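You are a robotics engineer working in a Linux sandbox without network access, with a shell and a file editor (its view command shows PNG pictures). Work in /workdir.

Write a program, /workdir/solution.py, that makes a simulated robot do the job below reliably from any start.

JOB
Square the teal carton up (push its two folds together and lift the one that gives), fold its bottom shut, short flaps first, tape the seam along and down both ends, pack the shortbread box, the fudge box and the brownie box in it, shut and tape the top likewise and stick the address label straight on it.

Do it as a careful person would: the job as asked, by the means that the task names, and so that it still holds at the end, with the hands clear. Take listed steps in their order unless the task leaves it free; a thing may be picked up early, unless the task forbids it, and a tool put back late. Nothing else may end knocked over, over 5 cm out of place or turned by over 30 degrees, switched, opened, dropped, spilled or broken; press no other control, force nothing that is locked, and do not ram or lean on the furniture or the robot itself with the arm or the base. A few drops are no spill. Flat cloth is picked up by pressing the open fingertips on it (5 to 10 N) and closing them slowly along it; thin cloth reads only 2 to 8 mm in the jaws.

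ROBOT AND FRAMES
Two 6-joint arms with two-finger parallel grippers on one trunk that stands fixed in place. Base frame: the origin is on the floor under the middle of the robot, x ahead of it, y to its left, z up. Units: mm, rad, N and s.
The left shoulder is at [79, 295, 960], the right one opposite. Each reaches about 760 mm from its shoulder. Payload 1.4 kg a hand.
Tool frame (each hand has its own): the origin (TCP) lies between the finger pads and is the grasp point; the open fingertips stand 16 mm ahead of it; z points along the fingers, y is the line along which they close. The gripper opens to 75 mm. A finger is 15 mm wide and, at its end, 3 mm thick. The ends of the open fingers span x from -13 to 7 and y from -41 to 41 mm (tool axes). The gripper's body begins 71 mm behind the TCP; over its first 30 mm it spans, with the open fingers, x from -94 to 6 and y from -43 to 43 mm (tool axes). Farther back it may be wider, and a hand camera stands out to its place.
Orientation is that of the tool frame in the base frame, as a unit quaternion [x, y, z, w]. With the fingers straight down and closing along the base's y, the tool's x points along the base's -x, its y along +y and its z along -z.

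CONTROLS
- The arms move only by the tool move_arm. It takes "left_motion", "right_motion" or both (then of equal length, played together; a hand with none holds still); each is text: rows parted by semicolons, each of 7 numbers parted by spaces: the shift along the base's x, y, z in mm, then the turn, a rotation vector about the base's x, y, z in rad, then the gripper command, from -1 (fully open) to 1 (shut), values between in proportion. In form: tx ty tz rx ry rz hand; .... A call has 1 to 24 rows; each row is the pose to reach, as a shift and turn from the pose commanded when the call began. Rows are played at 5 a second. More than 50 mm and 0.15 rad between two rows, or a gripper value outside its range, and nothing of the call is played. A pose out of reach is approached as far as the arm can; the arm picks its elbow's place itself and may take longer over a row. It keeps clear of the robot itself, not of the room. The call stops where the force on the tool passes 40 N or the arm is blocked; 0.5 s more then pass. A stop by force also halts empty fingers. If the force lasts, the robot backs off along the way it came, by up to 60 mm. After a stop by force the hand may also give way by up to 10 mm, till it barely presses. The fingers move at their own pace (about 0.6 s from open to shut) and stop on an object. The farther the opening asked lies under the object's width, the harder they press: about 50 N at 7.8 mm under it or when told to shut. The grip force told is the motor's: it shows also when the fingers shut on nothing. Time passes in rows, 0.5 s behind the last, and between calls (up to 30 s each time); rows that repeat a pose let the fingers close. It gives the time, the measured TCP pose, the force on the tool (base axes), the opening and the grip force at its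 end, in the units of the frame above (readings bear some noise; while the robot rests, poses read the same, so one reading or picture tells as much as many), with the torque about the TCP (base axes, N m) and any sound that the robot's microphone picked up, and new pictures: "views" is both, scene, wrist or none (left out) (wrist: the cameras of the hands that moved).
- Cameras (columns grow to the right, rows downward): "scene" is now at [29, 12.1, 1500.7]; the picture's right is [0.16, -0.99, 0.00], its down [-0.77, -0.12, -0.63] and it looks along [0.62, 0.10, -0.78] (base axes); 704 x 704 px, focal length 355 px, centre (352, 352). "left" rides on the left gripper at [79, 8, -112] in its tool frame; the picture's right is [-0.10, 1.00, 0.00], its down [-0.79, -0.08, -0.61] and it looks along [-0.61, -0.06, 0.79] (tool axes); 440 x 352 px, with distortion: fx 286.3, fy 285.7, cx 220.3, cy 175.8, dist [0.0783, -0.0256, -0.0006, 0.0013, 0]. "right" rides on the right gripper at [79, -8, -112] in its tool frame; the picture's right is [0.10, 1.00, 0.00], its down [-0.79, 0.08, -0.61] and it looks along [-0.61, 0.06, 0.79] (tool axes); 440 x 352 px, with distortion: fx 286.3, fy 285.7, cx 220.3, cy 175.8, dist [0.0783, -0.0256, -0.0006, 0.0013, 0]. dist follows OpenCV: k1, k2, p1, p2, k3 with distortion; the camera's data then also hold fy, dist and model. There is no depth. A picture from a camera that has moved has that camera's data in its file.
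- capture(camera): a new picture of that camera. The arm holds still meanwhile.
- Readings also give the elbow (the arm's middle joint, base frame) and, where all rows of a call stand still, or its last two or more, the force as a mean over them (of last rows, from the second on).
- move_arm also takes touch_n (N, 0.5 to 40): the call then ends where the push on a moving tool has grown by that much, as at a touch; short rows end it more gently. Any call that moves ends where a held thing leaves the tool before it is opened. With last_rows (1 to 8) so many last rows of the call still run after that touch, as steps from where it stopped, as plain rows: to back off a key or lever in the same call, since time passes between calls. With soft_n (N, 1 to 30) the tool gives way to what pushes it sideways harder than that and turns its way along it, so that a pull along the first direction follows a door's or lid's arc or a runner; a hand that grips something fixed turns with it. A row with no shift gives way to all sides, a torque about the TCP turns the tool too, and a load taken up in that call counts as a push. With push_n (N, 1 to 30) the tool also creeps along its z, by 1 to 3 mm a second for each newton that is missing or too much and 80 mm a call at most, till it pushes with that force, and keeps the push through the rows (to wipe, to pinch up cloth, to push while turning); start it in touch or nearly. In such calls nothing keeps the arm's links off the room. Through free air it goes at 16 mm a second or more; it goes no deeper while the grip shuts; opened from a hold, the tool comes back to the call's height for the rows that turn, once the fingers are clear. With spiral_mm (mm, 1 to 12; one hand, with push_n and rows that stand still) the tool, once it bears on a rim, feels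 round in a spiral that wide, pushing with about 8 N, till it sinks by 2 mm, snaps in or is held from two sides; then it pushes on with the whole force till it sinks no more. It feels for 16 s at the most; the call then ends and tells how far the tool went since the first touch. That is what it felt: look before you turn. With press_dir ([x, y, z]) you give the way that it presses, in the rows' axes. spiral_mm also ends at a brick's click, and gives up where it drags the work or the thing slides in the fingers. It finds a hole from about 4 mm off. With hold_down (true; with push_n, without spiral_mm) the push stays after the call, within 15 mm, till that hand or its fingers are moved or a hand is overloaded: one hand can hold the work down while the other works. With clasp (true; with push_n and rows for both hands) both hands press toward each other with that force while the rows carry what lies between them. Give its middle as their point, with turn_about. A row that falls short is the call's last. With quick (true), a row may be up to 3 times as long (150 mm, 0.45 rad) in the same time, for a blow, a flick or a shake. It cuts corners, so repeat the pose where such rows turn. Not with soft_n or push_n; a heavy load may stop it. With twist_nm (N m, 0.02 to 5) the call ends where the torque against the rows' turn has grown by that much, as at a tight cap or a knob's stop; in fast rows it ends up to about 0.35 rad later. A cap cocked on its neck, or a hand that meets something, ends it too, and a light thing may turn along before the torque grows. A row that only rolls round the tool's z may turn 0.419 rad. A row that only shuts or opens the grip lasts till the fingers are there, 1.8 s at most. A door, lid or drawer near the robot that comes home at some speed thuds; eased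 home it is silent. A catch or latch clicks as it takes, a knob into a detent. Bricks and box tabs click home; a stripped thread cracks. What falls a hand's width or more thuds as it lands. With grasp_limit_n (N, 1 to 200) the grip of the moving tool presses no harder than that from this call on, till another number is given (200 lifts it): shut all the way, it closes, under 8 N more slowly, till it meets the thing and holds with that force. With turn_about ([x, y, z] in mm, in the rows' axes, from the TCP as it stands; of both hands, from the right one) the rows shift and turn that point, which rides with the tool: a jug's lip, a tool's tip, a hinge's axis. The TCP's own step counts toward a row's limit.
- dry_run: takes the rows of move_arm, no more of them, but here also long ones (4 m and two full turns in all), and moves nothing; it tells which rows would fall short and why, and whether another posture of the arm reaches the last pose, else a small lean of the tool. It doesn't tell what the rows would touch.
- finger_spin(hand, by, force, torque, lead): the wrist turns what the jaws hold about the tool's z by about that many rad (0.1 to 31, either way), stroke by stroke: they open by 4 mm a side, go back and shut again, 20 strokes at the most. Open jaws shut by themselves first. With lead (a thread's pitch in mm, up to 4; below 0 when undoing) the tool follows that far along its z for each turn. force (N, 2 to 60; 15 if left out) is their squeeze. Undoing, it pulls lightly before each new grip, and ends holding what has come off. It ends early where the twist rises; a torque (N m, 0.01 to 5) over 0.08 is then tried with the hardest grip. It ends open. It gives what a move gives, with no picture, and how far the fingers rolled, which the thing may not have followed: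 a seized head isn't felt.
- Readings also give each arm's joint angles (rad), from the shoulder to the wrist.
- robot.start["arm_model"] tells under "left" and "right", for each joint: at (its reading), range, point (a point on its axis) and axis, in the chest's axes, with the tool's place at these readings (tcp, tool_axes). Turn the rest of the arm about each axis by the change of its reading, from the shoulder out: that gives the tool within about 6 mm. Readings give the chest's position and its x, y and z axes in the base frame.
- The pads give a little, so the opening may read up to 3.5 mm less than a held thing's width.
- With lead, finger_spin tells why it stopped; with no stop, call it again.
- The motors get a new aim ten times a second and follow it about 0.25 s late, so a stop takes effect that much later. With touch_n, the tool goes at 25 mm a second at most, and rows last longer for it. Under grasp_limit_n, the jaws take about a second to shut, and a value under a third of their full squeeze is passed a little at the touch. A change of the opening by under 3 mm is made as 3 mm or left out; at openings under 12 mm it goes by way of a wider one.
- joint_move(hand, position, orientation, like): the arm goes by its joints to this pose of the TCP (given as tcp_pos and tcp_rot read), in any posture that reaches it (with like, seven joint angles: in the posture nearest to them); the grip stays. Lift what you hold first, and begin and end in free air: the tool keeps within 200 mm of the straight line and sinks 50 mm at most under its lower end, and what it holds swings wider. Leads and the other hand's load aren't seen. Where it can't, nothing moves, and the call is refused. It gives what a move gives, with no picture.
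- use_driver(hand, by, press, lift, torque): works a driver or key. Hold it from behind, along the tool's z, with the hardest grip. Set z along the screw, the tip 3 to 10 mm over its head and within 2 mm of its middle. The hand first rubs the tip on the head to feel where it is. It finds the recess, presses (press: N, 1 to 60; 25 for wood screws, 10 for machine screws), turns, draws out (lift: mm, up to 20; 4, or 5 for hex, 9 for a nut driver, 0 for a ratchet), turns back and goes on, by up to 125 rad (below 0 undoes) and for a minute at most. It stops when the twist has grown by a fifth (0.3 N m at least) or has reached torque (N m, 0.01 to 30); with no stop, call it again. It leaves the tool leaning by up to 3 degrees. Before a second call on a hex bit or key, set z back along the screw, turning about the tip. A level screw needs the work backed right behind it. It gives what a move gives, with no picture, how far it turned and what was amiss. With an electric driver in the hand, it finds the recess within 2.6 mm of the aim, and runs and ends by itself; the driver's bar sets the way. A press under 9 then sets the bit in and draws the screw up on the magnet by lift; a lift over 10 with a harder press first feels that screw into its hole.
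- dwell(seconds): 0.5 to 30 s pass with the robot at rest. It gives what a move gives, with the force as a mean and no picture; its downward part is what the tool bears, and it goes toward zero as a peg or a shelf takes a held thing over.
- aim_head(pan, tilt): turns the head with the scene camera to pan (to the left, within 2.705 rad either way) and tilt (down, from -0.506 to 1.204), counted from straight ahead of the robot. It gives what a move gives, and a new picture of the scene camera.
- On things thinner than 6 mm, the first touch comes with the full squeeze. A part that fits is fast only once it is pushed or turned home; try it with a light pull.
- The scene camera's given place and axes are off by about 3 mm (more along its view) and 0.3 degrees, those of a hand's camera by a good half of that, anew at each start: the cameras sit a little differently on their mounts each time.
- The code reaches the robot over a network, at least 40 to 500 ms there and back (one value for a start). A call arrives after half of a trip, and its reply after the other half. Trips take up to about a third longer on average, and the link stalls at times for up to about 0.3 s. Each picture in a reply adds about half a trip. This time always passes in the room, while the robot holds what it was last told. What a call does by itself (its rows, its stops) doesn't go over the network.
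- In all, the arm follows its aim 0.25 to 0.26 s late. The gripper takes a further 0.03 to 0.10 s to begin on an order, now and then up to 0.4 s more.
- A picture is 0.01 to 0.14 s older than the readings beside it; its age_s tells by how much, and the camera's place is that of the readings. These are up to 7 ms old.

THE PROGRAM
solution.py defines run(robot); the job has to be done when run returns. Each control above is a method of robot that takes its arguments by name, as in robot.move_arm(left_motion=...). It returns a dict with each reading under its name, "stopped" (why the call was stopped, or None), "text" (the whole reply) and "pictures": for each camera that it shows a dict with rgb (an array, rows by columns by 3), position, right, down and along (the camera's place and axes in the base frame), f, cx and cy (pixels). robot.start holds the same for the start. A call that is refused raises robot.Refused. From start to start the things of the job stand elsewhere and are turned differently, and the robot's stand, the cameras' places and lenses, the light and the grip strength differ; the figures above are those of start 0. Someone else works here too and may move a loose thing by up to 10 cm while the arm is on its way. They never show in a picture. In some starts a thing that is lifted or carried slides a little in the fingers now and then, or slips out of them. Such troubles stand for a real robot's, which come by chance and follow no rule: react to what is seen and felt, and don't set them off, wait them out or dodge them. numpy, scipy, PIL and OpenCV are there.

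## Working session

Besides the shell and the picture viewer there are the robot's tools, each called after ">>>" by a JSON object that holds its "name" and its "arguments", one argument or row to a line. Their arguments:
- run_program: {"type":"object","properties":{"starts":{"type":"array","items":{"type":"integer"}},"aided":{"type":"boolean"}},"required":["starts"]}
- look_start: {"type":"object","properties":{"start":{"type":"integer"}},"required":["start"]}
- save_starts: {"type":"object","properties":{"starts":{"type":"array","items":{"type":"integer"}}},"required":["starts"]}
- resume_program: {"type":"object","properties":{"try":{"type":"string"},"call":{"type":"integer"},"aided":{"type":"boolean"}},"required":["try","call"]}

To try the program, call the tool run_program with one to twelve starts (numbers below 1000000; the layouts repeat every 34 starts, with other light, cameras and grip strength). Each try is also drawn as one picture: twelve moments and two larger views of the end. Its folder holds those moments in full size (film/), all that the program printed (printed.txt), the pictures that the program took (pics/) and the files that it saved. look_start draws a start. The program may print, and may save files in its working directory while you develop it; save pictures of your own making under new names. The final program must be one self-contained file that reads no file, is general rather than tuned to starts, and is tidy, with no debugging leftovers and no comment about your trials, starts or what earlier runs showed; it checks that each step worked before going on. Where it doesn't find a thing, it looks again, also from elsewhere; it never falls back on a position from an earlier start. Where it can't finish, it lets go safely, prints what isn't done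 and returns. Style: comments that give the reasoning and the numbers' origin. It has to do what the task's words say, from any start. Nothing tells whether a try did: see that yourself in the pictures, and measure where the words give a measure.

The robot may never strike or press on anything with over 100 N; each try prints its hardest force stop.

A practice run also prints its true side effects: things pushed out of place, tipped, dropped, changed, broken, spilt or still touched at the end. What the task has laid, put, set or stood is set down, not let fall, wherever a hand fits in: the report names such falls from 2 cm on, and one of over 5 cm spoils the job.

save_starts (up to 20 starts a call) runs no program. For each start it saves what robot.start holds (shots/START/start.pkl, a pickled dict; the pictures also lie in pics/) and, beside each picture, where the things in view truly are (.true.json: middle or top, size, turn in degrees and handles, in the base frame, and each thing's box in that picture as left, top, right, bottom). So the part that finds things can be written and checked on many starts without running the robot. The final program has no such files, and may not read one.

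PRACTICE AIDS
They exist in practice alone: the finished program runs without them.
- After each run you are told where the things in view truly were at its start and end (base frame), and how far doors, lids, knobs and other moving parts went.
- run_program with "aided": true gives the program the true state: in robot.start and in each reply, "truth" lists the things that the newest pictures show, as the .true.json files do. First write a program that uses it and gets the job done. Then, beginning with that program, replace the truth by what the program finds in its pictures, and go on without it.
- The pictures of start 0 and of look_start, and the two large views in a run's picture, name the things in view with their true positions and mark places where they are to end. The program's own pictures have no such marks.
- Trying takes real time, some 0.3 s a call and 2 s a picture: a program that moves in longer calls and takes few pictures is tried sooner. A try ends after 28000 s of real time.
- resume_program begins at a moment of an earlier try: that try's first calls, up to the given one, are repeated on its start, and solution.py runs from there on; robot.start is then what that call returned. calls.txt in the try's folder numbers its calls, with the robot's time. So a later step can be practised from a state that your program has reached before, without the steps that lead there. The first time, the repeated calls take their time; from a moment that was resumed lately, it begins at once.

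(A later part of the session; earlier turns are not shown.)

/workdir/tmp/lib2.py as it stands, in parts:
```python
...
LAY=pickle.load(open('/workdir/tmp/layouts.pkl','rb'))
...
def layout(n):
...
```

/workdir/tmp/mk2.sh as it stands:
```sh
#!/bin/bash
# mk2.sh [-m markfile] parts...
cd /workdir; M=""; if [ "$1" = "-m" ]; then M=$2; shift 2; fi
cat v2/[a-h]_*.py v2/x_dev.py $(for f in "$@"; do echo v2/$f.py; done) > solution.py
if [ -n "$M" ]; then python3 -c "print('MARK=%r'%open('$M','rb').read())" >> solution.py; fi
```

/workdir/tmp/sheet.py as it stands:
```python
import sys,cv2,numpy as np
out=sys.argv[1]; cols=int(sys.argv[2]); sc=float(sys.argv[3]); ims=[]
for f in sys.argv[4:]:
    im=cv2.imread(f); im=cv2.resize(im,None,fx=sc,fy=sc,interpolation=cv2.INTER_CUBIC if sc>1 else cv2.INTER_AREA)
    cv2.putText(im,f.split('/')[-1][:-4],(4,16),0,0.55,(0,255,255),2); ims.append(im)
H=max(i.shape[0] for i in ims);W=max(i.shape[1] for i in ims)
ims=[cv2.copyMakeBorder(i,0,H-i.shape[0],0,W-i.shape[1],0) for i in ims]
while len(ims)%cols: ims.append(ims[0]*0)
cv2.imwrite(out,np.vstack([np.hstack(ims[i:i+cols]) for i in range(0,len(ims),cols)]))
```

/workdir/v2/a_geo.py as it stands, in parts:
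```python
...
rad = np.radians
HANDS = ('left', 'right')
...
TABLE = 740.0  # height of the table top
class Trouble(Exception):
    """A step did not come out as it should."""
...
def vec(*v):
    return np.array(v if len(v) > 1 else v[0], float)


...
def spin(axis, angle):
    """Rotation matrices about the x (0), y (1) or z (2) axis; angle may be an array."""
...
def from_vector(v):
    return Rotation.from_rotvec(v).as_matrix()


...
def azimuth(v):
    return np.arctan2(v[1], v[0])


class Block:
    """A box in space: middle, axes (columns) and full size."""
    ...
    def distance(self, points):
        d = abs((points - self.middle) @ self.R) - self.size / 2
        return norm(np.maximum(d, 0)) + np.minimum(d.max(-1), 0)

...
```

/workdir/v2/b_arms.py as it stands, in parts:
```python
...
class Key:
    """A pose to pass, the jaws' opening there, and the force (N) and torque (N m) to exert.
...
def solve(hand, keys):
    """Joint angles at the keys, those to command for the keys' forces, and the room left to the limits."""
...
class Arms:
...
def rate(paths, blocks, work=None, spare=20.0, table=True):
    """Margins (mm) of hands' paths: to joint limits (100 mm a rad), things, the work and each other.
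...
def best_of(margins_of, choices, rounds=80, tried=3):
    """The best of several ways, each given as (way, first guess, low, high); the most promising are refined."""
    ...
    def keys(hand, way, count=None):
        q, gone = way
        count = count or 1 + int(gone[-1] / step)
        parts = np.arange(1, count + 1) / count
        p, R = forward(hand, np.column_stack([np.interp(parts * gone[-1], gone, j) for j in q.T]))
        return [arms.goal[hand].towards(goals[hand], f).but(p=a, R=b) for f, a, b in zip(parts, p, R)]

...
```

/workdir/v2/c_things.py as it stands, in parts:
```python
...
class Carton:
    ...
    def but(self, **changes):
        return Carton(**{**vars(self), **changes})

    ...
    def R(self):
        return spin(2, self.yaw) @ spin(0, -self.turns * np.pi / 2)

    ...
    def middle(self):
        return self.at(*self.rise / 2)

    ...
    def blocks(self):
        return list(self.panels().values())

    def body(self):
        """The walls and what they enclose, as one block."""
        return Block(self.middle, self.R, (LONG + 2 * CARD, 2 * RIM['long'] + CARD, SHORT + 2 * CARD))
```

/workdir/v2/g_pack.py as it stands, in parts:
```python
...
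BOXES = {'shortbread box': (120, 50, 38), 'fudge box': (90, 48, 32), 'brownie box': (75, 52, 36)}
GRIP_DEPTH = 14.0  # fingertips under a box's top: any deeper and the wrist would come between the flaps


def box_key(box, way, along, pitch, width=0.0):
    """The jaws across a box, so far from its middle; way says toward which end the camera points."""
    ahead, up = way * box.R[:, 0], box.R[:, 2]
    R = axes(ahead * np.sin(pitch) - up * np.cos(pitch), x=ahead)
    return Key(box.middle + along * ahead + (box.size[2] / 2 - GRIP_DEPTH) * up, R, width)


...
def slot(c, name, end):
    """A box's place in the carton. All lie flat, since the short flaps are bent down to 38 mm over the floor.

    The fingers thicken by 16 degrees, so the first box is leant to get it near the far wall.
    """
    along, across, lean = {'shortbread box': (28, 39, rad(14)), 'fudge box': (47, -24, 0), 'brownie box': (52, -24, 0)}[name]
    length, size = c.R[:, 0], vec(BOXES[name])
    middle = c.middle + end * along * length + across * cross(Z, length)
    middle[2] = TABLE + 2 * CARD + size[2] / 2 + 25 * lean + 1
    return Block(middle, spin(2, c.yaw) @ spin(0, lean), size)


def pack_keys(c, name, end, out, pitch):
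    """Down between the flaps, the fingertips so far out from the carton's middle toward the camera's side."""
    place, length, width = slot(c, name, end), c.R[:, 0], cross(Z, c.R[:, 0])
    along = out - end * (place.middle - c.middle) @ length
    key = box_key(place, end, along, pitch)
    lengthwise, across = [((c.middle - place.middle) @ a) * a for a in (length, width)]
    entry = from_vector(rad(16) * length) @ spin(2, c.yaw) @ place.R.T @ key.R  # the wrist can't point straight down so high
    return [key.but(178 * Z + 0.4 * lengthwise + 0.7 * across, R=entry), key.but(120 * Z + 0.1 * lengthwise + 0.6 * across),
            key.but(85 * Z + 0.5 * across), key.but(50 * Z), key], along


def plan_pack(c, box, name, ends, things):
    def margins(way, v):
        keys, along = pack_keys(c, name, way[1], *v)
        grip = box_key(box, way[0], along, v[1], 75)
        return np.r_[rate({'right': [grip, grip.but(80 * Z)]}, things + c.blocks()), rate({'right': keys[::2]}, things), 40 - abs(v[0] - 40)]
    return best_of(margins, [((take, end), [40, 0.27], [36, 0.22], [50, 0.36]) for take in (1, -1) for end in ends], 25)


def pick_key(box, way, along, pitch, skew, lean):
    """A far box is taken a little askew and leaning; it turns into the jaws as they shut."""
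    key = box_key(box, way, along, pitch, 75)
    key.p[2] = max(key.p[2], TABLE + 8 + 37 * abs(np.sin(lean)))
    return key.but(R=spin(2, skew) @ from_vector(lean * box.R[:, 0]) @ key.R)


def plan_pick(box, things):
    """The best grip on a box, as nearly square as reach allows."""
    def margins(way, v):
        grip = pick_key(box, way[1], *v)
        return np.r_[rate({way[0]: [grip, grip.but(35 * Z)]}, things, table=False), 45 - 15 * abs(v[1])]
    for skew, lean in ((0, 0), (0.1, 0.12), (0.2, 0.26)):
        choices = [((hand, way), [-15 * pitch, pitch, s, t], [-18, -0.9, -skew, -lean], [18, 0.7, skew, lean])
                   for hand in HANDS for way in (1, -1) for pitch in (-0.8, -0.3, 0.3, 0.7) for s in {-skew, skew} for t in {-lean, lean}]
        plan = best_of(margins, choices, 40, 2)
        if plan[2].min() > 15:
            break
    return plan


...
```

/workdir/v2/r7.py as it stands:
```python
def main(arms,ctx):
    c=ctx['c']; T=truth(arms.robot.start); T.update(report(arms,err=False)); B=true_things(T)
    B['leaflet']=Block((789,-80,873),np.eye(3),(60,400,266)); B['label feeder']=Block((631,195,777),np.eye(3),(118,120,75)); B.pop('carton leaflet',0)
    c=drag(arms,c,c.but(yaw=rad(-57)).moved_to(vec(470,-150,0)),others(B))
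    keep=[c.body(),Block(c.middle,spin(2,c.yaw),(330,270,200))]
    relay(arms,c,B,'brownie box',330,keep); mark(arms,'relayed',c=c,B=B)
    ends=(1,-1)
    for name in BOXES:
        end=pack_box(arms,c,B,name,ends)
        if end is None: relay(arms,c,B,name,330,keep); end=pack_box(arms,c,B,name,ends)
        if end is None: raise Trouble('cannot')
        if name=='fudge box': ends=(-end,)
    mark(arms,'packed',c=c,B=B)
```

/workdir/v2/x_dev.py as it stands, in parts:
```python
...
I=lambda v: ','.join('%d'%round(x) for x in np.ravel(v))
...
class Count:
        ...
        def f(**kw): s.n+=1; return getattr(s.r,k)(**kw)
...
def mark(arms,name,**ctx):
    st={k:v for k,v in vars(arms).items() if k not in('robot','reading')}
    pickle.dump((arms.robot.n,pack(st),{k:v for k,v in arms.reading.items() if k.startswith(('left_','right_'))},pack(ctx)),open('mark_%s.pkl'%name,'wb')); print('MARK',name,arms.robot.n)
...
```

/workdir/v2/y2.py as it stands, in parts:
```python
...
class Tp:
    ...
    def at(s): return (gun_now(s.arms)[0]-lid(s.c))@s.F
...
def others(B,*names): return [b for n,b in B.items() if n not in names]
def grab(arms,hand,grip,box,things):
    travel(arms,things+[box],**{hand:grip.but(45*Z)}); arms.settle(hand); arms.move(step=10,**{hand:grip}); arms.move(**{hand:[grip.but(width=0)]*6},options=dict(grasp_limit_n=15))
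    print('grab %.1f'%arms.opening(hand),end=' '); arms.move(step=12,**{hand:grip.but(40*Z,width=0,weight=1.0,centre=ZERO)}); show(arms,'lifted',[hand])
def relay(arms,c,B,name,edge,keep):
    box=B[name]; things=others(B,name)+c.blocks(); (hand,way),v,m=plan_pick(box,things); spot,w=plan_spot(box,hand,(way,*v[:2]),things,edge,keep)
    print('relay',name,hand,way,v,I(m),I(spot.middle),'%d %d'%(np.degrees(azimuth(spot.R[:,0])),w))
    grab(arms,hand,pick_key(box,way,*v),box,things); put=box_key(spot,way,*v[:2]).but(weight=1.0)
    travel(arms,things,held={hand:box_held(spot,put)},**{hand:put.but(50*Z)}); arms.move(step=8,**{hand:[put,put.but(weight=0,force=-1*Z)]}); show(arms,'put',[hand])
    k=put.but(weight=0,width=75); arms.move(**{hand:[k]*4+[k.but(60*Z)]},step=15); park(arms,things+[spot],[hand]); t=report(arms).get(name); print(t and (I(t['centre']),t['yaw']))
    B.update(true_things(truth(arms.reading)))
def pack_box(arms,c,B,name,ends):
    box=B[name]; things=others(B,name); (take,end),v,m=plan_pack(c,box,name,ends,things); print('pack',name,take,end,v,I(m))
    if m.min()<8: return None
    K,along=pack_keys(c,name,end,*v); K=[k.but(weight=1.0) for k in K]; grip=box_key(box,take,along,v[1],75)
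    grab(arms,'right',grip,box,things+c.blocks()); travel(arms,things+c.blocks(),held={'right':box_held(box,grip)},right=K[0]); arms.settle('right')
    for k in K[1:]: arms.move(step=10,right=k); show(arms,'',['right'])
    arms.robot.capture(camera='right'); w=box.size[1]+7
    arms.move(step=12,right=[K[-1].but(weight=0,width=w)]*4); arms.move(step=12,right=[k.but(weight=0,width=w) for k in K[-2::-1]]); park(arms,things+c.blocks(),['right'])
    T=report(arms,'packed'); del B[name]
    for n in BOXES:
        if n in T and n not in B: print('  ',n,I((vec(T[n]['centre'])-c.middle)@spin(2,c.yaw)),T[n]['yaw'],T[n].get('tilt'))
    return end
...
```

```bash
cd /workdir && cat > tmp/t2.py <<'E'
exec(open('/workdir/tmp/lib2.py').read())
rows=[]
for n in range(34):
    C,B=layout(n); T=LAY[n]; f=lambda k:'%4d,%4d,%4d'%(*B[k].middle[:2],np.degrees(azimuth(B[k].R[:,0])))
    rows.append((C.x,'%2d C%4d,%4d,%4d S%s F%s B%s L%s G%s%s'%(n,C.x,C.y,np.degrees(C.yaw),f('shortbread box'),f('fudge box'),f('brownie box'),f('feeder'),f('roll'),'' if 'red tape gun' in T else '?')))
for r in sorted(rows): print(r[1])
E
python3 tmp/t2.py
```

```text
11 C 329, -72, -82 S 334, 248, 162 F 319, 116, -28 B 558,  38, -93 L 546, 220, -81 G 434,-419,  13?
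28 C 345,-118, -88 S 317, 170,  78 F 417, 128,  70 B 604,-102, -88 L 554,  85, -84 G 413,-474,   7?
29 C 346, -96,-104 S 260, 183, 149 F 408, 109,-113 B 555, -64, -84 L 533, 166, -98 G 313,-457,  -9?
20 C 350,-118, -96 S 348,  76,-161 F 281, 189,-161 B 550,-100, -84 L 542, 168, -94 G 368,-480,  -1?
21 C 368,-125, -70 S 260,  80, -46 F 449, 171,  82 B 555,-104, -97 L 567, 169, -91 G 543,-442,  25?
22 C 370,-179, -54 S 319, 118, 136 F 460,  30,  75 B 599, -75, -97 L 578, 123, -81 G 625,-436,  41?
 4 C 371, -35, -87 S 317, 213,-123 F 477, 236,  49 B 599,  20, -90 L 603, 211, -89 G 445,-390,   8?
 3 C 375,-205, -90 S 281,  -4, 100 F 406, -51,  -8 B 560,-170, -90 L 531,  45, -90 G 430,-563,   5?
 9 C 375,-105, -90 S 317,  45, 176 F 397, 161, -13 B 560, -70, -90 L 531, 145, -90 G 430,-463,   5?
13 C 375,-205, -90 S 329,  86, -26 F 404, -41, -17 B 560,-170, -90 L 531,  45, -90 G 430,-563,   5?
17 C 376,-120, -58 S 300, 181, -85 F 431, 108,-119 B 596, -51, -93 L 567, 103, -99 G 613,-394,  37?
 1 C 386,-149, -85 S 458,  19,  18 F 426, 113, -13 B 663, -52,  94 L 626, 115, -94 G 472,-501,  10?
33 C 398,  -3, -84 S 249, 246,-123 F 397, 188,-162 B 557,  11, -85 L 525, 247, -89 G 444,-322,   2
26 C 401, -10,-103 S 308, 197,  95 F 407, 189, -73 B 602, -61, -80 L 597, 266, -89 G 374,-371,  -8?
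14 C 425,-155, -90 S 320,  70, -90 F 416,  29,  28 B 610,-120, -90 L 581,  95, -90 G 480,-513,   5?
25 C 425,-155, -90 S 320,  70, -90 F 420, 112, 123 B 610,-120, -90 L 581,  95, -90 G 480,-513,   5?
18 C 425,-143,-100 S 299, 112,-127 F 456, 143, 155 B 604, -12, -90 L 594, 165, -80 G 411,-506,  -5?
31 C 426,-240, -88 S 373,  58,  49 F 514,  53, -96 B 650,-241,  85 L 649,  68, -70 G 489,-597,   6?
16 C 437,-159, -90 S 311,  18,  13 F 439,  23,  52 B 595,-134, -91 L 565,  57, -87 G 492,-517,   5?
 2 C 438, -74, -92 S 376, 121,-147 F 376, 223,   2 B 611, -57, -75 L 553, 233, -89 G 481,-434,   3?
15 C 463,-170, -79 S 422,  90, 128 F 561,  21, -10 B 705,-151, -94 L 696, 108,-104 G 586,-511,  16?
 5 C 470,-224, -59 S 450,  98,  26 F 550, -24, -90 B 689, -85, -82 L 684,  67,-110 G 702,-502,  36?
 6 C 475,-155, -90 S 370,  70, -90 F 468, 151, 145 B 660,-120, -90 L 631,  95, -90 G 530,-513,   5?
 7 C 475,-205, -90 S 359,  -9, -54 F 494,  42, 144 B 660,-170, -90 L 631,  45, -90 G 530,-563,   5?
19 C 475, -55, -90 S 363, 206,  59 F 488, 117,-115 B 660, -20, -90 L 631, 195, -90 G 530,-413,   5
24 C 475, -55, -90 S 335, 226, 105 F 483, 241, 157 B 641,-105, -86 L 631, 195, -90 G 530,-413,   5?
27 C 475,-155, -90 S 363,  25,  12 F 488,  35, -55 B 660,-120, -90 L 631,  95, -90 G 530,-513,   5?
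30 C 482, -13, -62 S 411, 218,-173 F 574, 225,-106 B 702,  16, -84 L 707, 214, -84 G 699,-303,  33?
 0 C 486, -29, -80 S 407, 251,   3 F 555, 188,-115 B 649,  81,  11 L 721, 216,-115 G 603,-372,  14?
12 C 493,-223, -86 S 413, -24, -91 F 439, 113,  -4 B 703,-229, -94 L 576,  12,-102 G 571,-578,   8?
32 C 494,-131, -85 S 371,  93, -93 F 468, 123, 121 B 645, -66, -83 L 624, 124, -86 G 580,-483,  10?
10 C 508,-171,-103 S 348,  77,  86 F 449, 125, -93 B 470,   0,   3 L 593,  83, -87 G 476,-533,  -8?
23 C 522,-224, -97 S 411, -19,-103 F 563,   2, 142 B 699,-109, -78 L 698,  80, -83 G 533,-586,  -2?
 8 C 525,-155, -90 S 404,  90, 107 F 537,  12, 176 B 710,-120, -90 L 681,  95, -90 G 580,-513,   5?
```

```bash
cd /workdir && python3 tmp/sheet.py tmp/s.png 4 0.5 shots/{5,8,23,30}/pics/*scene.png $(python3 - <<'E'
exec(open('/workdir/tmp/lib2.py').read())
o=sorted(range(34),key=lambda n:layout(n)[0].x)
print(' '.join(glob.glob('shots/%d/pics/*scene.png'%n)[0] for n in o[:8]))
E
)
```

```text
(no output)
```

View /workdir/tmp/s.png

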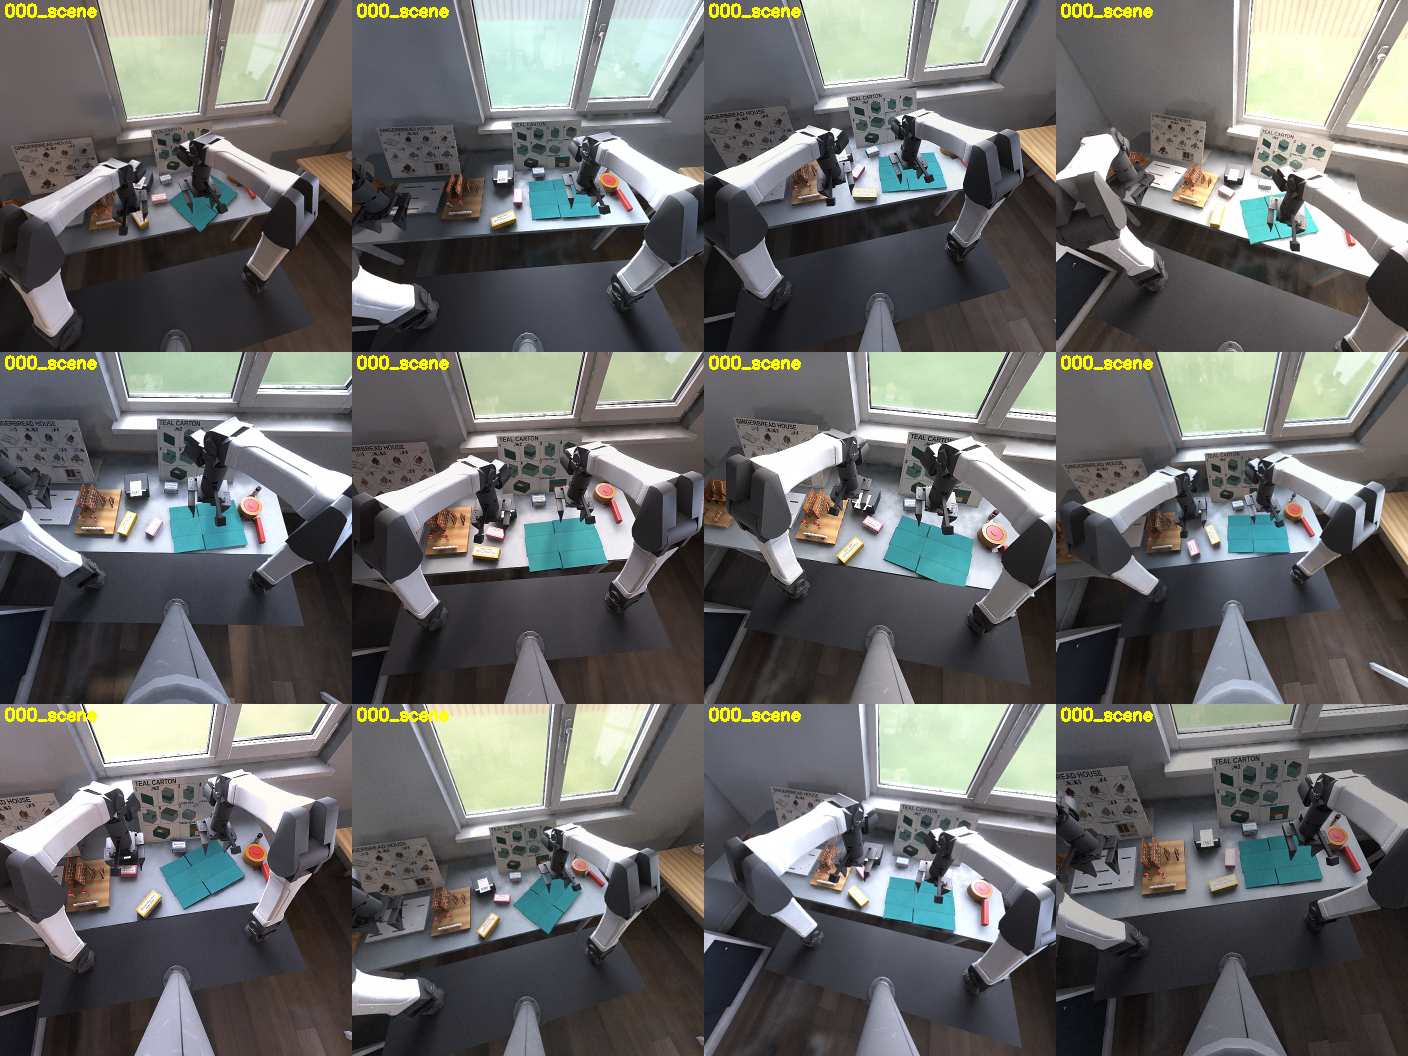

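```bash
cd /workdir && cat > tmp/t2.py <<'E'
exec(open('/workdir/tmp/lib2.py').read())
def far(hand,y,yaw,skews,leans):
    top=(0,)
    for skew in rad(skews):
      for lean in rad(leans):
        for way in (1,-1):
          for pitch in rad([-55,-45,-30,-15,0,15,30,42]):
            xs=np.arange(500,760,10.); K=[pick_key(Block((x,y,758),spin(2,yaw),(75,52,36)),way,-12*pitch,pitch,skew,lean) for x in xs]
            room=np.minimum(solve(hand,K)[2],solve(hand,[k.but(30*Z) for k in K])[2]); ok=xs[room>0.12]
            if len(ok) and ok.max()>top[0]: top=(int(ok.max()),int(np.degrees(pitch)))
    return top
for sk,le in (([0],[0]),([-12,12],[0]),([-22,22],[0]),([-22,22],[-6,6])):
    print(sk,le)
    for h in HANDS: print('  ',h,[far(h,y,rad(-90),sk,le) for y in (-240,-170,-100,-30,40)])
E
python3 tmp/t2.py
```

```text
[0] [0]
   left [(0,), (520, -55), (560, -55), (580, -55), (590, -55)]
   right [(570, -45), (580, -55), (590, -55), (590, -55), (580, -55)]
[-12, 12] [0]
   left [(500, -55), (550, -55), (590, -55), (620, -55), (630, -55)]
   right [(610, -55), (630, -55), (630, -55), (630, -55), (610, -55)]
[-22, 22] [0]
   left [(520, -55), (570, -55), (610, -55), (640, -55), (660, -55)]
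   right [(650, -55), (660, -55), (670, -55), (660, -55), (640, -55)]
[-22, 22] [-6, 6]
   left [(530, -55), (580, -55), (630, -55), (660, -55), (670, -55)]
   right [(670, -55), (680, -55), (680, -55), (670, -55), (650, -55)]
```

```bash
cd /workdir && python3 - <<'E'
s=open('v2/g_pack.py').read()
s=s.replace('''def box_key(box, way, along, pitch, width=0.0):''','''def box_key(box, way, along, pitch, width=0.0, depth=None):''')
s=s.replace('''    return Key(box.middle + along * ahead + (box.size[2] / 2 - GRIP_DEPTH) * up, R, width)''','''    return Key(box.middle + along * ahead + (box.size[2] / 2 - (depth or box.size[2] - 13)) * up, R, width)''')
s=s.replace("key = box_key(place, end, along, pitch)","key = box_key(place, end, along, pitch, 0, GRIP_DEPTH)").replace("grip = box_key(box, way[0], along, v[1], 75)","grip = box_key(box, way[0], along, v[1], 75, GRIP_DEPTH)")
s=s.replace('''    key.p[2] = max(key.p[2], TABLE + 8 + 37 * abs(np.sin(lean)))
''','')
s=s.replace("((0, 0), (0.1, 0.12), (0.2, 0.26))","((0, 0), (0.2, 0), (0.38, 0.08))").replace("[-18, -0.9, -skew, -lean], [18,","[-18, -0.87, -skew, -lean], [18,").replace("[-15 * pitch, pitch, s, t]","[12 * pitch, pitch, s, t]")
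s=s.replace("things, table=False), 45 - 15 * abs(v[1])]","things, spare=60), 45 - 15 * abs(v[1]), 45 - 2 * abs(v[0] - 12 * v[1])]")
open('v2/g_pack.py','w').write(s)
s=open('v2/y2.py').read()
s=s.replace("grip=box_key(box,take,along,v[1],75)","grip=box_key(box,take,along,v[1],75,GRIP_DEPTH)")
open('v2/y2.py','w').write(s)
E
sed -i 's/vec(470,-150,0)/vec(462,-165,0)/' v2/r7.py; tmp/mk2.sh -m runs/064_start24/mark_upright.pkl y1 y2 r7 && python3 tmp/fake2.py 24 2>&1 | tail -22 | cut -c1-200 | head -5
```

```text
.  drag right 34,107,183,43,125 [25.    0.46]
3.2 . off carton 462,-165,792 yaw -57 shear 90 90,91,90,93,1,0,1,0
relay brownie box right 1 [-5.63 -0.7  -0.38  0.08] 11,3,54,125,35,40 410,90,758 150 32
grab 3.2 .  ('641,-105,758', -86.0)
MARK relayed 214
```

>>> {"name": "resume_program", "arguments": {
  "try": "064_start24",
  "call": 196,
  "aided": true
}}

```text
start 24: the program ran to its end; ended at 486 s after 27 calls; force stops 0; side effects: none; picture: runs/067_start24/film.png
truly, at the start (base frame, mm): teal carton middle [475.0, -55.0, 742.0], turned -90.0 degrees; shortbread box middle [335.0, 226.0, 759.0], turned 105.0 degrees; teal carton inside top [430.0, -55.0, 818.0], turned -90.0 degrees; fudge box middle [483.0, 241.0, 756.0], turned 157.0 degrees; brownie box middle [641.0, -105.0, 758.0], turned -86.0 degrees; address label middle [593.0, 195.0, 815.0], turned -90.0 degrees; teal carton back bottom flap middle [386.0, -205.0, 751.0], turned to 0.0 degrees (shut 90.0, open 0.0); teal carton front bottom flap middle [386.0, -55.0, 742.0], turned to 0.0 degrees (shut 90.0, open 0.0); teal carton left bottom flap middle [390.0, -25.0, 748.0], turned to 0.0 degrees (shut 90.0, open 0.0); teal carton back wall middle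 [475.0, -205.0, 751.0], turned to 178.0 degrees (shut 90.0, open 0.0); swirl lollipop middle [448.0, 408.0, 779.0], turned -90.0 degrees; peppermint stick middle [401.0, 408.0, 772.0], turned 0.0 degrees; teal carton left wall middle [475.0, -25.0, 748.0], turned to 2.0 degrees (shut 90.0, open 0.0); teal carton back top flap middle [564.0, -205.0, 751.0], turned to 0.0 degrees (shut 90.0, open 0.0); green-dotted tree biscuit middle [555.0, 386.0, 783.0], turned 0.0 degrees; label feeder middle [631.0, 195.0, 777.0], turned -90.0 degrees
truly, at the end (base frame, mm): teal carton middle [400.0, -204.0, 792.0], turned 123.0 degrees; shortbread box middle [412.0, 179.0, 759.0], turned 180.0 degrees; fudge box middle [483.0, 241.0, 756.0], turned 157.0 degrees; brownie box middle [414.0, 92.0, 758.0], turned 149.0 degrees; address label middle [593.0, 195.0, 815.0], turned -90.0 degrees; teal carton front top flap middle [401.0, -204.0, 881.0], turned to 1.0 degrees (shut 90.0, open 0.0); swirl lollipop middle [448.0, 408.0, 779.0], turned -90.0 degrees; peppermint stick middle [401.0, 408.0, 772.0], turned 0.0 degrees; swirl lollipop middle [448.0, 468.0, 779.0], turned -90.0 degrees; teal carton left top flap middle [523.0, -252.0, 877.0], turned to 0.1 degrees (shut 90.0, open 0.0); red tape gun middle [511.0, -436.0, 769.0], turned 64.0 degrees; gingerbread roof middle [555.0, 430.0, 792.0], turned 0.0 degrees; biscuit holder middle [510.0, 408.0, 755.0], turned -90.0 degrees; teal carton left wall middle [523.0, -252.0, 792.0], turned to 89.7 degrees (shut 90.0, open 0.0); gingerbread roof middle [555.0, 474.0, 792.0], turned 0.0 degrees; green-dotted tree biscuit middle [555.0, 386.0, 783.0], turned 0.0 degrees
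truly, parts that move: teal carton back bottom flap turns from 90 (shut) to 0 (open) degrees: 0 at the start, 0 to 90.3 on the way, 90.3 at the end; teal carton front bottom flap turns from 90 (shut) to 0 (open) degrees: 0 at the start, 0 to 90.3 on the way, 90.3 at the end; teal carton left bottom flap turns from 90 (shut) to 0 (open) degrees: 0 at the start, 0 to 90.2 on the way, 90.1 at the end; teal carton back wall turns from 90 (shut) to 0 (open) degrees: 178 at the start, 90.3 to 178 on the way, 90.3 at the end; teal carton left wall turns from 90 (shut) to 0 (open) degrees: 2 at the start, 2 to 89.7 on the way, 89.7 at the end; teal carton back top flap turns from 90 (shut) to 0 (open) degrees: 0 at the start, 0 to 0.8 on the way, 0.8 at the end; teal carton front top flap turns from 90 (shut) to 0 (open) degrees: 1.2 at the start, 0.7 to 1.2 on the way, 1 at the end; teal carton left top flap turns from 90 (shut) to 0 (open) degrees: 0.1 at the start, 0.1 to 0.1 on the way, 0.1 at the end
# | 409,-200,792 y131 t90
drag right 34,107,183,43,125 [25.    0.46]
2.6 off L e2,1,2 f1.0,0.2,-2.8 R e-1,-1,2 f-0.1,0.4,-0.3 # lw=89 | 400,-204,792 y123 t90
carton 465,-162,792 yaw -57 shear 90 90,91,90,93,1,0,1,0
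relay brownie box right 1 [-5.63 -0.7  -0.37  0.07] 9,1,54,125,35,40 410,90,758 150 32
grab 52.0 lifted R e0,2,-1 f0.6,0.0,0.0 put R e3,3,6 f0.3,0.0,-2.0  L e2,1,1 f0.6,0.1,-1.6 R e3,-2,3 f1.0,-0.0,-3.3 # lw=89 | 400,-204,792 y123 t90
('414,92,758', 149.0)
MARK relayed 213
pack shortbread box 1 1 [36.    0.36] -25,26,46,125,40,101,57,125,36
relay shortbread box left 1 [-3.6 -0.3  0.   0. ] 71,51,88,125,40,45 410,180,759 180 0
grab 49.2 lifted L e-1,-1,0 f0.3,0.1,0.4 put L e-2,-1,-1 f-0.2,0.1,0.0  L e1,0,2 f0.3,0.2,-1.3 R e3,-1,2 f0.8,-0.2,-2.4 # lw=89 | 400,-204,792 y123 t90
('412,179,759', 180.0)
pack shortbread box -1 1 [37.32  0.36] -13,4,46,125,39,101,57,125,37
TROUBLE cannot [1138, 1372]
```

```bash
cd /workdir && cat > v2/r7.py <<'E'
def main(arms,ctx):
    c=ctx['c']; B=ctx['B']; keep=[c.body()]
    ends=(1,-1)
    for name in BOXES:
        end=pack_box(arms,c,B,name,ends)
        if end is None: relay(arms,c,B,name,295,keep); end=pack_box(arms,c,B,name,ends)
        if end is None: raise Trouble('cannot')
        if name=='fudge box': ends=(-end,)
    mark(arms,'packed',c=c,B=B)
E
sed -i "s/    B.update(true_things(truth(arms.reading)))/    B.update({n:b for n,b in true_things(truth(arms.reading)).items() if n in B})/" v2/y2.py
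tmp/mk2.sh -m runs/067_start24/mark_relayed.pkl y1 y2 r7 && python3 tmp/fake2.py 24 2>&1 | tail -22 | cut -c1-200 | head -5
```

```text
pack shortbread box 1 1 [36.    0.36] -25,26,46,125,40,101,57,125,36
relay shortbread box left 1 [-3.6 -0.3  0.   0. ] 71,51,88,125,40,45 525,30,759 150 18
grab 3.2 .  ('335,226,759', 105.0)
pack shortbread box 1 1 [36.    0.36] -25,50,46,125,40,101,57,125,36
TROUBLE cannot [1138, 1368]
```

>>> {"name": "resume_program", "arguments": {
  "try": "067_start24",
  "call": 213,
  "aided": true
}}

```text
start 24: the program ran to its end; ended at 485 s after 10 calls; force stops 0; side effects: none; picture: runs/068_start24/film.png
truly, at the start (base frame, mm): teal carton middle [475.0, -55.0, 742.0], turned -90.0 degrees; shortbread box middle [335.0, 226.0, 759.0], turned 105.0 degrees; teal carton inside top [430.0, -55.0, 818.0], turned -90.0 degrees; fudge box middle [483.0, 241.0, 756.0], turned 157.0 degrees; brownie box middle [641.0, -105.0, 758.0], turned -86.0 degrees; address label middle [593.0, 195.0, 815.0], turned -90.0 degrees; teal carton back bottom flap middle [386.0, -205.0, 751.0], turned to 0.0 degrees (shut 90.0, open 0.0); teal carton front bottom flap middle [386.0, -55.0, 742.0], turned to 0.0 degrees (shut 90.0, open 0.0); teal carton left bottom flap middle [390.0, -25.0, 748.0], turned to 0.0 degrees (shut 90.0, open 0.0); teal carton back wall middle [475.0, -205.0, 751.0], turned to 178.0 degrees (shut 90.0, open 0.0); swirl lollipop middle [448.0, 408.0, 779.0], turned -90.0 degrees; peppermint stick middle [401.0, 408.0, 772.0], turned 0.0 degrees; teal carton left wall middle [475.0, -25.0, 748.0], turned to 2.0 degrees (shut 90.0, open 0.0); teal carton back top flap middle [564.0, -205.0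, 751.0], turned to 0.0 degrees (shut 90.0, open 0.0); green-dotted tree biscuit middle [555.0, 386.0, 783.0], turned 0.0 degrees; label feeder middle [631.0, 195.0, 777.0], turned -90.0 degrees
truly, at the end (base frame, mm): teal carton middle [400.0, -204.0, 792.0], turned 123.0 degrees; shortbread box middle [523.0, 26.0, 759.0], turned 150.0 degrees; fudge box middle [483.0, 241.0, 756.0], turned 157.0 degrees; brownie box middle [412.0, 92.0, 758.0], turned 151.0 degrees; address label middle [593.0, 195.0, 815.0], turned -90.0 degrees; teal carton front top flap middle [401.0, -204.0, 881.0], turned to 1.0 degrees (shut 90.0, open 0.0); swirl lollipop middle [448.0, 408.0, 779.0], turned -90.0 degrees; peppermint stick middle [401.0, 408.0, 772.0], turned 0.0 degrees; swirl lollipop middle [448.0, 468.0, 779.0], turned -90.0 degrees; teal carton left top flap middle [523.0, -252.0, 877.0], turned to 0.1 degrees (shut 90.0, open 0.0); red tape gun middle [511.0, -436.0, 769.0], turned 64.0 degrees; gingerbread roof middle [555.0, 430.0, 792.0], turned 0.0 degrees; biscuit holder middle [510.0, 408.0, 755.0], turned -90.0 degrees; teal carton left wall middle [523.0, -252.0, 792.0], turned to 89.7 degrees (shut 90.0, open 0.0); gingerbread roof middle [555.0, 474.0, 792.0], turned 0.0 degrees; green-dotted tree biscuit middle [555.0, 386.0, 783.0], turned 0.0 degrees
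truly, parts that move: teal carton back bottom flap turns from 90 (shut) to 0 (open) degrees: 0 at the start, 0 to 90.3 on the way, 90.3 at the end; teal carton front bottom flap turns from 90 (shut) to 0 (open) degrees: 0 at the start, 0 to 90.3 on the way, 90.3 at the end; teal carton left bottom flap turns from 90 (shut) to 0 (open) degrees: 0 at the start, 0 to 90.2 on the way, 90.1 at the end; teal carton back wall turns from 90 (shut) to 0 (open) degrees: 178 at the start, 90.3 to 178 on the way, 90.3 at the end; teal carton left wall turns from 90 (shut) to 0 (open) degrees: 2 at the start, 2 to 89.7 on the way, 89.7 at the end; teal carton back top flap turns from 90 (shut) to 0 (open) degrees: 0 at the start, 0 to 0.8 on the way, 0.8 at the end; teal carton front top flap turns from 90 (shut) to 0 (open) degrees: 1.2 at the start, 0.7 to 1.2 on the way, 1 at the end; teal carton left top flap turns from 90 (shut) to 0 (open) degrees: 0.1 at the start, 0.1 to 0.1 on the way, 0.1 at the end
pack shortbread box 1 1 [36.    0.36] -25,26,46,125,40,101,57,125,36
relay shortbread box left 1 [-3.6 -0.3  0.   0. ] 71,51,88,125,40,45 525,30,759 150 18
grab 49.2 lifted L e-1,-1,0 f0.3,0.1,0.4 put L e-3,-4,-3 f-0.4,0.8,0.6  L e3,-2,3 f0.2,0.3,-1.3 R e2,-2,2 f0.6,0.1,-1.8 # lw=89 | 400,-204,792 y123 t90
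('523,26,759', 150.0)
pack shortbread box -1 1 [37.32  0.36] -6,14,46,125,39,101,57,125,37
TROUBLE cannot [1138, 1368]
```

```bash
cd /workdir && cat > tmp/t2.py <<'E'
exec(open('/workdir/tmp/lib2.py').read())
yaws=rad(np.arange(0,360,10))
def ok(hand,x,y,pitches,depth,along=10):
    g=np.zeros(36,bool)
    for p in pitches:
        K=[box_key(Block((x,y,759),spin(2,a),(120,50,38)),1,along,p,75,depth) for a in yaws]
        g|=np.minimum(solve(hand,K)[2],solve(hand,[k.but(45*Z) for k in K])[2])>0.15
    return g[:18]|g[18:]
print('     '+' '.join('%5d'%y for y in range(240,-121,-40)))
for x in range(560,259,-40):
    print(x,' '+' '.join('%2d/%2d'%((r:=ok('right',x,y,[0.25,0.35],14)).sum(),(r&ok('left',x,y,[-0.8,-0.4,0,0.4],25)).sum()) for y in range(240,-121,-40)))
E
python3 tmp/t2.py
```

```text
       240   200   160   120    80    40     0   -40   -80  -120
560   0/ 0  0/ 0  0/ 0  0/ 0  0/ 0  0/ 0  0/ 0  0/ 0  2/ 1  2/ 1
520   0/ 0  0/ 0  0/ 0  0/ 0  0/ 0  0/ 0  2/ 2  2/ 2  6/ 6  6/ 6
480   0/ 0  0/ 0  0/ 0  0/ 0  0/ 0  2/ 2  6/ 6  6/ 6  6/ 6  6/ 6
440   0/ 0  0/ 0  0/ 0  0/ 0  4/ 4  6/ 6  6/ 6  6/ 6  7/ 7 10/10
400   0/ 0  0/ 0  0/ 0  2/ 2  6/ 6  6/ 6  6/ 6  9/ 9 14/14 18/15
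360   0/ 0  0/ 0  2/ 2  6/ 6  6/ 6  6/ 6 10/10 18/18 18/18 18/18
320   0/ 0  0/ 0  2/ 2  6/ 6  6/ 6  9/ 9 18/18 18/18 18/18 18/18
280   0/ 0  2/ 2  6/ 6  6/ 6  7/ 7 14/14 18/18 18/18 18/18 18/18
```

```bash
cd /workdir && python3 - <<'E'
s=open('v2/g_pack.py').read()
a=s.index('def plan_pack'); 
new='''def pack_grip(box, name, way, out, pitch, width=75.0):
    return box_key(box, way, out - SLOTS[name][0], pitch, width, GRIP_DEPTH)


def plan_pack(c, box, name, ends, things):
    def margins(way, v):
        grip = pack_grip(box, name, way[0], *v)
        return np.r_[rate({'right': [grip, grip.but(45 * Z)]}, things + c.blocks()),
                     rate({'right': pack_keys(c, name, way[1], *v)[::2]}, things), 40 - abs(v[0] - 40)]
    return best_of(margins, [((take, end), [40, 0.27], [36, 0.22], [50, 0.36]) for take in (1, -1) for end in ends], 25)


def pick_key(box, way, along, pitch, skew, lean):
    """A far box is taken askew; it turns into the jaws as they shut."""
    key = box_key(box, way, along, pitch, 75)
    return key.but(R=spin(2, skew) @ from_vector(lean * box.R[:, 0]) @ key.R)


def plan_pick(hand, box, things):
    """The best grip on a box, as nearly square as reach allows."""
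    def margins(way, v):
        grip = pick_key(box, way, *v)
        return np.r_[rate({hand: [grip, grip.but(35 * Z)]}, things, spare=60), 45 - 15 * abs(v[1]), 45 - 2 * abs(v[0] - 12 * v[1])]
    for skew, lean in ((0, 0), (0.2, 0), (0.38, 0.08)):
        choices = [(way, [12 * pitch, pitch, s, t], [-18, -0.87, -skew, -lean], [18, 0.7, skew, lean])
                   for way in (1, -1) for pitch in (-0.8, -0.3, 0.3, 0.7) for s in {-skew, skew} for t in {-lean, lean}]
        plan = best_of(margins, choices, 40, 2)
        if plan[2].min() > 15:
            break
    return plan


def plan_spot(box, name, hand, grip, things, edge, keep_clear):
    """Where to put a box down, if possible so that the right hand can take it from there for packing."""
    spots = [Block((x, y, box.middle[2]), spin(2, yaw), box.size) for x in np.arange(edge + 40, 600, 25)
             for y in range(-480, 330, 25) for yaw in rad(np.arange(0, 360, 20))]
    outline = vec([[spot.at(x, y, 0) for x in np.linspace(-0.5, 0.5, 4) * box.size[0] for y in (-26, 26)] for spot in spots])
    room = np.min([b.distance(outline).min(1) - 8 for b in things + keep_clear] + [outline[..., 0].min(1) - edge + 20], 0)
    spots, room = [s for s, r in zip(spots, room) if r > 0], room[room > 0]
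    puts = [box_key(spot, *grip, 75) for spot in spots]
    takes = [[pack_grip(spot, name, way, 40, 0.25) for spot in spots] for way in (1, -1)]

    def reach(hand, keys):
        return 100 * np.minimum(solve(hand, keys)[2], solve(hand, [k.but(45 * Z) for k in keys])[2])

    def worth(put, take):
        return np.minimum(put, 25) + 5 * np.minimum(put - 8, 0) + np.clip(take, -60, 25)

    def closely(i):
        put = rate({hand: [puts[i], puts[i].but(45 * Z)]}, things, spare=60).min()
        take = max(rate({'right': [keys[i], keys[i].but(45 * Z)]}, things).min() for keys in takes)
        return worth(min(room[i], put), take)
    rough = worth(np.minimum(room, reach(hand, puts)), np.maximum(*[reach('right', keys) for keys in takes])) + 0.02 * np.minimum(room, 80)
    i = max(np.argsort(-rough)[:80], key=closely)
    return spots[i], closely(i)


def plan_relay(box, name, things, edge, keep_clear=()):
    """Hand, grip and new place for a box; None if neither hand gets hold of it."""
    plans = []
    for hand in HANDS:
        way, v, margin = plan_pick(hand, box, things)
        if margin.min() > 0:
            spot, worth = plan_spot(box, name, hand, (way, *v[:2]), things, edge, list(keep_clear))
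            plans.append((worth + 2 * min(margin.min(), 20), hand, way, v, spot))
    return max(plans, key=lambda plan: plan[0], default=None)
'''
s=s[:a]+new
s=s.replace("""    along, across, lean = {'shortbread box': (28, 39, rad(14)), 'fudge box': (47, -24, 0), 'brownie box': (52, -24, 0)}[name]
""","    along, across, lean = SLOTS[name]\n").replace("GRIP_DEPTH = 14.0","SLOTS = {'shortbread box': (28, 39, rad(14)), 'fudge box': (47, -24, 0), 'brownie box': (52, -24, 0)}\nGRIP_DEPTH = 14.0")
s=s.replace("""    along = out - end * (place.middle - c.middle) @ length
    key = box_key(place, end, along, pitch, 0, GRIP_DEPTH)""","""    key = pack_grip(place, name, end, out, pitch, 0)""").replace("key.but(50 * Z), key], along","key.but(50 * Z), key]")
open('v2/g_pack.py','w').write(s)
s=open('v2/y2.py').read()
a=s.index("    box=B[name]; things=others(B,name)+c.blocks(); (hand,way)"); b=s.index("    grab(arms,hand,pick_key")
s=s[:a]+"    box=B[name]; things=others(B,name)+c.blocks(); w,hand,way,v,spot=plan_relay(box,name,things,edge,keep)\n    print('relay',name,hand,way,v,I(spot.middle),'%d %d'%(np.degrees(azimuth(spot.R[:,0])),w))\n"+s[b:]
s=s.replace("K,along=pack_keys(c,name,end,*v); K=[k.but(weight=1.0) for k in K]; grip=box_key(box,take,along,v[1],75,GRIP_DEPTH)","K=[k.but(weight=1.0) for k in pack_keys(c,name,end,*v)]; grip=pack_grip(box,name,take,*v)")
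s=s.replace("    B.update({n:b","    B[name]=spot; B.update({n:b")
open('v2/y2.py','w').write(s)
E
sed -i "s/if n in B})/if n in B and type(arms.robot.r).__name__!='Fake'})/" v2/y2.py; sed -i 's/keep=\[c.body()\]/keep=[]/' v2/r7.py
tmp/mk2.sh -m runs/067_start24/mark_relayed.pkl y1 y2 r7 && python3 tmp/fake2.py 24 2>&1 | grep -v '^ ' | cut -c1-200
```

```text
pack shortbread box 1 1 [36.    0.36] -25,26,46,125,40,101,57,125,36
relay shortbread box right -1 [ 2.81 -0.6   0.    0.  ] 360,-480,759 -80 90
grab 3.2 .  ('335,226,759', 105.0)
pack shortbread box -1 -1 [40.32  0.22] 51,33,50,125,38,104,61,125,40
grab 3.2 . packed    shortbread box -396,102,-33 105.0 0
pack fudge box -1 1 [39.55  0.36] -223,-15,34,125,38,102,48,125,40
relay fudge box left 1 [-3.13 -0.2   0.    0.  ] 335,20,756 160 73
grab 3.2 .  ('483,241,756', 157.0)
pack fudge box -1 -1 [39.59  0.28] 36,34,42,125,37,80,50,125,40
grab 3.2 . packed    shortbread box -396,102,-33 105.0 0
pack brownie box -1 1 [48.01  0.36] 16,83,44,125,36,102,52,125,32
grab 3.2 . packed    shortbread box -396,102,-33 105.0 0
MARK packed 278

sim 160 s, cpu 4 s
```

>>> {"name": "resume_program", "arguments": {
  "try": "067_start24",
  "call": 213,
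  "aided": true
}}

```text
start 24: the program ran to its end; ended at 627 s after 66 calls; force stops 0; side effects: none; picture: runs/069_start24/film.png
truly, at the start (base frame, mm): teal carton middle [475.0, -55.0, 742.0], turned -90.0 degrees; shortbread box middle [335.0, 226.0, 759.0], turned 105.0 degrees; teal carton inside top [430.0, -55.0, 818.0], turned -90.0 degrees; fudge box middle [483.0, 241.0, 756.0], turned 157.0 degrees; brownie box middle [641.0, -105.0, 758.0], turned -86.0 degrees; address label middle [593.0, 195.0, 815.0], turned -90.0 degrees; teal carton back bottom flap middle [386.0, -205.0, 751.0], turned to 0.0 degrees (shut 90.0, open 0.0); teal carton front bottom flap middle [386.0, -55.0, 742.0], turned to 0.0 degrees (shut 90.0, open 0.0); teal carton left bottom flap middle [390.0, -25.0, 748.0], turned to 0.0 degrees (shut 90.0, open 0.0); teal carton back wall middle [475.0, -205.0, 751.0], turned to 178.0 degrees (shut 90.0, open 0.0); swirl lollipop middle [448.0, 408.0, 779.0], turned -90.0 degrees; peppermint stick middle [401.0, 408.0, 772.0], turned 0.0 degrees; teal carton left wall middle [475.0, -25.0, 748.0], turned to 2.0 degrees (shut 90.0, open 0.0); teal carton back top flap middle [564.0, -205.0, 751.0], turned to 0.0 degrees (shut 90.0, open 0.0); green-dotted tree biscuit middle [555.0, 386.0, 783.0], turned 0.0 degrees; label feeder middle [631.0, 195.0, 777.0], turned -90.0 degrees
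truly, at the end (base frame, mm): teal carton middle [398.0, -210.0, 792.0], turned 123.0 degrees; shortbread box middle [490.0, -123.0, 766.0], turned -57.0 degrees; fudge box middle [422.0, -145.0, 763.0], turned -58.0 degrees; brownie box middle [470.0, -217.0, 765.0], turned 124.0 degrees; address label middle [593.0, 195.0, 815.0], turned -90.0 degrees; teal carton front top flap middle [398.0, -209.0, 881.0], turned to 0.4 degrees (shut 90.0, open 0.0); swirl lollipop middle [448.0, 408.0, 779.0], turned -90.0 degrees; peppermint stick middle [401.0, 408.0, 772.0], turned 0.0 degrees; swirl lollipop middle [448.0, 468.0, 779.0], turned -90.0 degrees; teal carton left top flap middle [521.0, -257.0, 877.0], turned to 0.1 degrees (shut 90.0, open 0.0); red tape gun middle [511.0, -436.0, 769.0], turned 64.0 degrees; teal carton left wall middle [521.0, -257.0, 792.0], turned to 89.7 degrees (shut 90.0, open 0.0); biscuit holder middle [510.0, 408.0, 755.0], turned -90.0 degrees; gingerbread roof middle [555.0, 430.0, 792.0], turned 0.0 degrees; gingerbread roof middle [555.0, 474.0, 792.0], turned 0.0 degrees; green-dotted tree biscuit middle [555.0, 386.0, 783.0], turned 0.0 degrees
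truly, parts that move: teal carton back bottom flap turns from 90 (shut) to 0 (open) degrees: 0 at the start, 0 to 90.3 on the way, 90.3 at the end; teal carton front bottom flap turns from 90 (shut) to 0 (open) degrees: 0 at the start, 0 to 90.3 on the way, 90.3 at the end; teal carton left bottom flap turns from 90 (shut) to 0 (open) degrees: 0 at the start, 0 to 90.1 on the way, 90 at the end; teal carton back wall turns from 90 (shut) to 0 (open) degrees: 178 at the start, 90.3 to 178 on the way, 90.3 at the end; teal carton left wall turns from 90 (shut) to 0 (open) degrees: 2 at the start, 2 to 89.7 on the way, 89.7 at the end; teal carton back top flap turns from 90 (shut) to 0 (open) degrees: 0 at the start, -1.3 to 0.8 on the way, -1.3 at the end; teal carton front top flap turns from 90 (shut) to 0 (open) degrees: 1 at the start, 0.4 to 1 on the way, 0.4 at the end; teal carton left top flap turns from 90 (shut) to 0 (open) degrees: 0.1 at the start, 0.1 to 0.1 on the way, 0.1 at the end
pack shortbread box 1 1 [36.    0.36] -25,26,46,125,40,101,57,125,36
relay shortbread box right -1 [ 2.81 -0.6   0.    0.  ] 360,-480,759 -80 90
grab 49.2 lifted R e0,-4,-6 f-0.1,0.2,1.7 put R e-4,-1,-3 f-0.1,1.5,3.5  L e2,0,0 f0.5,0.2,-1.1 R e0,-3,2 f0.7,0.2,-1.9 # lw=89 | 400,-204,792 y123 t90
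('361,-480,759', -80.0)
pack shortbread box -1 -1 [40.72  0.22] 51,33,50,125,39,104,61,125,39
grab 49.2 lifted R e-3,0,-4 f0.1,0.1,1.0  R e0,-1,0 f0.2,0.4,0.3  R e0,0,0 f0.1,0.2,0.6  R e-1,-2,2 f0.4,0.9,-0.3  R e-1,-2,1 f0.2,0.5,0.4 packed L e2,0,-1 f0.4,0.2,-0.6 R e0,0,3 f1.0,-0.2,-2.4 # lw=89 | 404,-205,792 y124 t90
   shortbread box -20,38,-26 -57.0 0
pack fudge box -1 1 [39.55  0.36] -223,-15,34,125,38,102,48,125,40
relay fudge box left 1 [-3.13 -0.2   0.    0.  ] 335,20,756 160 73
grab 46.4 lifted L e-1,-1,-3 f0.3,0.1,1.1 put L e-2,-4,3 f0.3,0.3,-1.9  L e1,-1,1 f0.1,0.2,-0.5 R e0,0,3 f0.8,-0.1,-1.9 # lw=89 | 404,-205,792 y124 t90
('332,19,756', 160.0)
pack fudge box -1 -1 [40.    0.24] 35,33,43,125,39,84,51,125,40
grab 46.6 lifted R e3,-2,0 f-0.3,0.7,1.5  R e-1,1,2 f0.2,-0.1,0.6  R e-1,2,2 f0.2,-0.2,0.9  R e-1,2,2 f0.2,-0.6,1.8  R e-1,1,2 f0.2,-0.3,1.4 packed L e0,-2,0 f0.0,0.2,-0.0 R e0,2,1 f0.5,-0.5,-1.2 # lw=89 | 402,-206,792 y123 t90
   shortbread box -18,42,-26 -58.0 0
   fudge box -39,-22,-29 -59.0 0
pack brownie box -1 1 [42.54  0.36] 25,78,44,125,38,102,52,125,37
grab 51.6 lifted R e-3,-6,-9 f0.4,0.8,1.1  R e-3,-2,1 f0.5,-0.0,0.3  R e-2,-1,1 f0.7,-0.2,-0.1  R e-2,0,-1 f-0.2,-0.2,0.7  R e-2,0,0 f0.0,-0.2,0.4 packed L e-2,-1,0 f0.1,0.2,0.1 R e-2,-1,0 f0.2,0.2,-0.2 # lw=89 | 398,-210,792 y123 t90
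   shortbread box -19,43,-26 -57.0 0
   fudge box -38,-27,-29 -58.0 0
   brownie box 49,-25,-27 124.0 0
MARK packed 278
```

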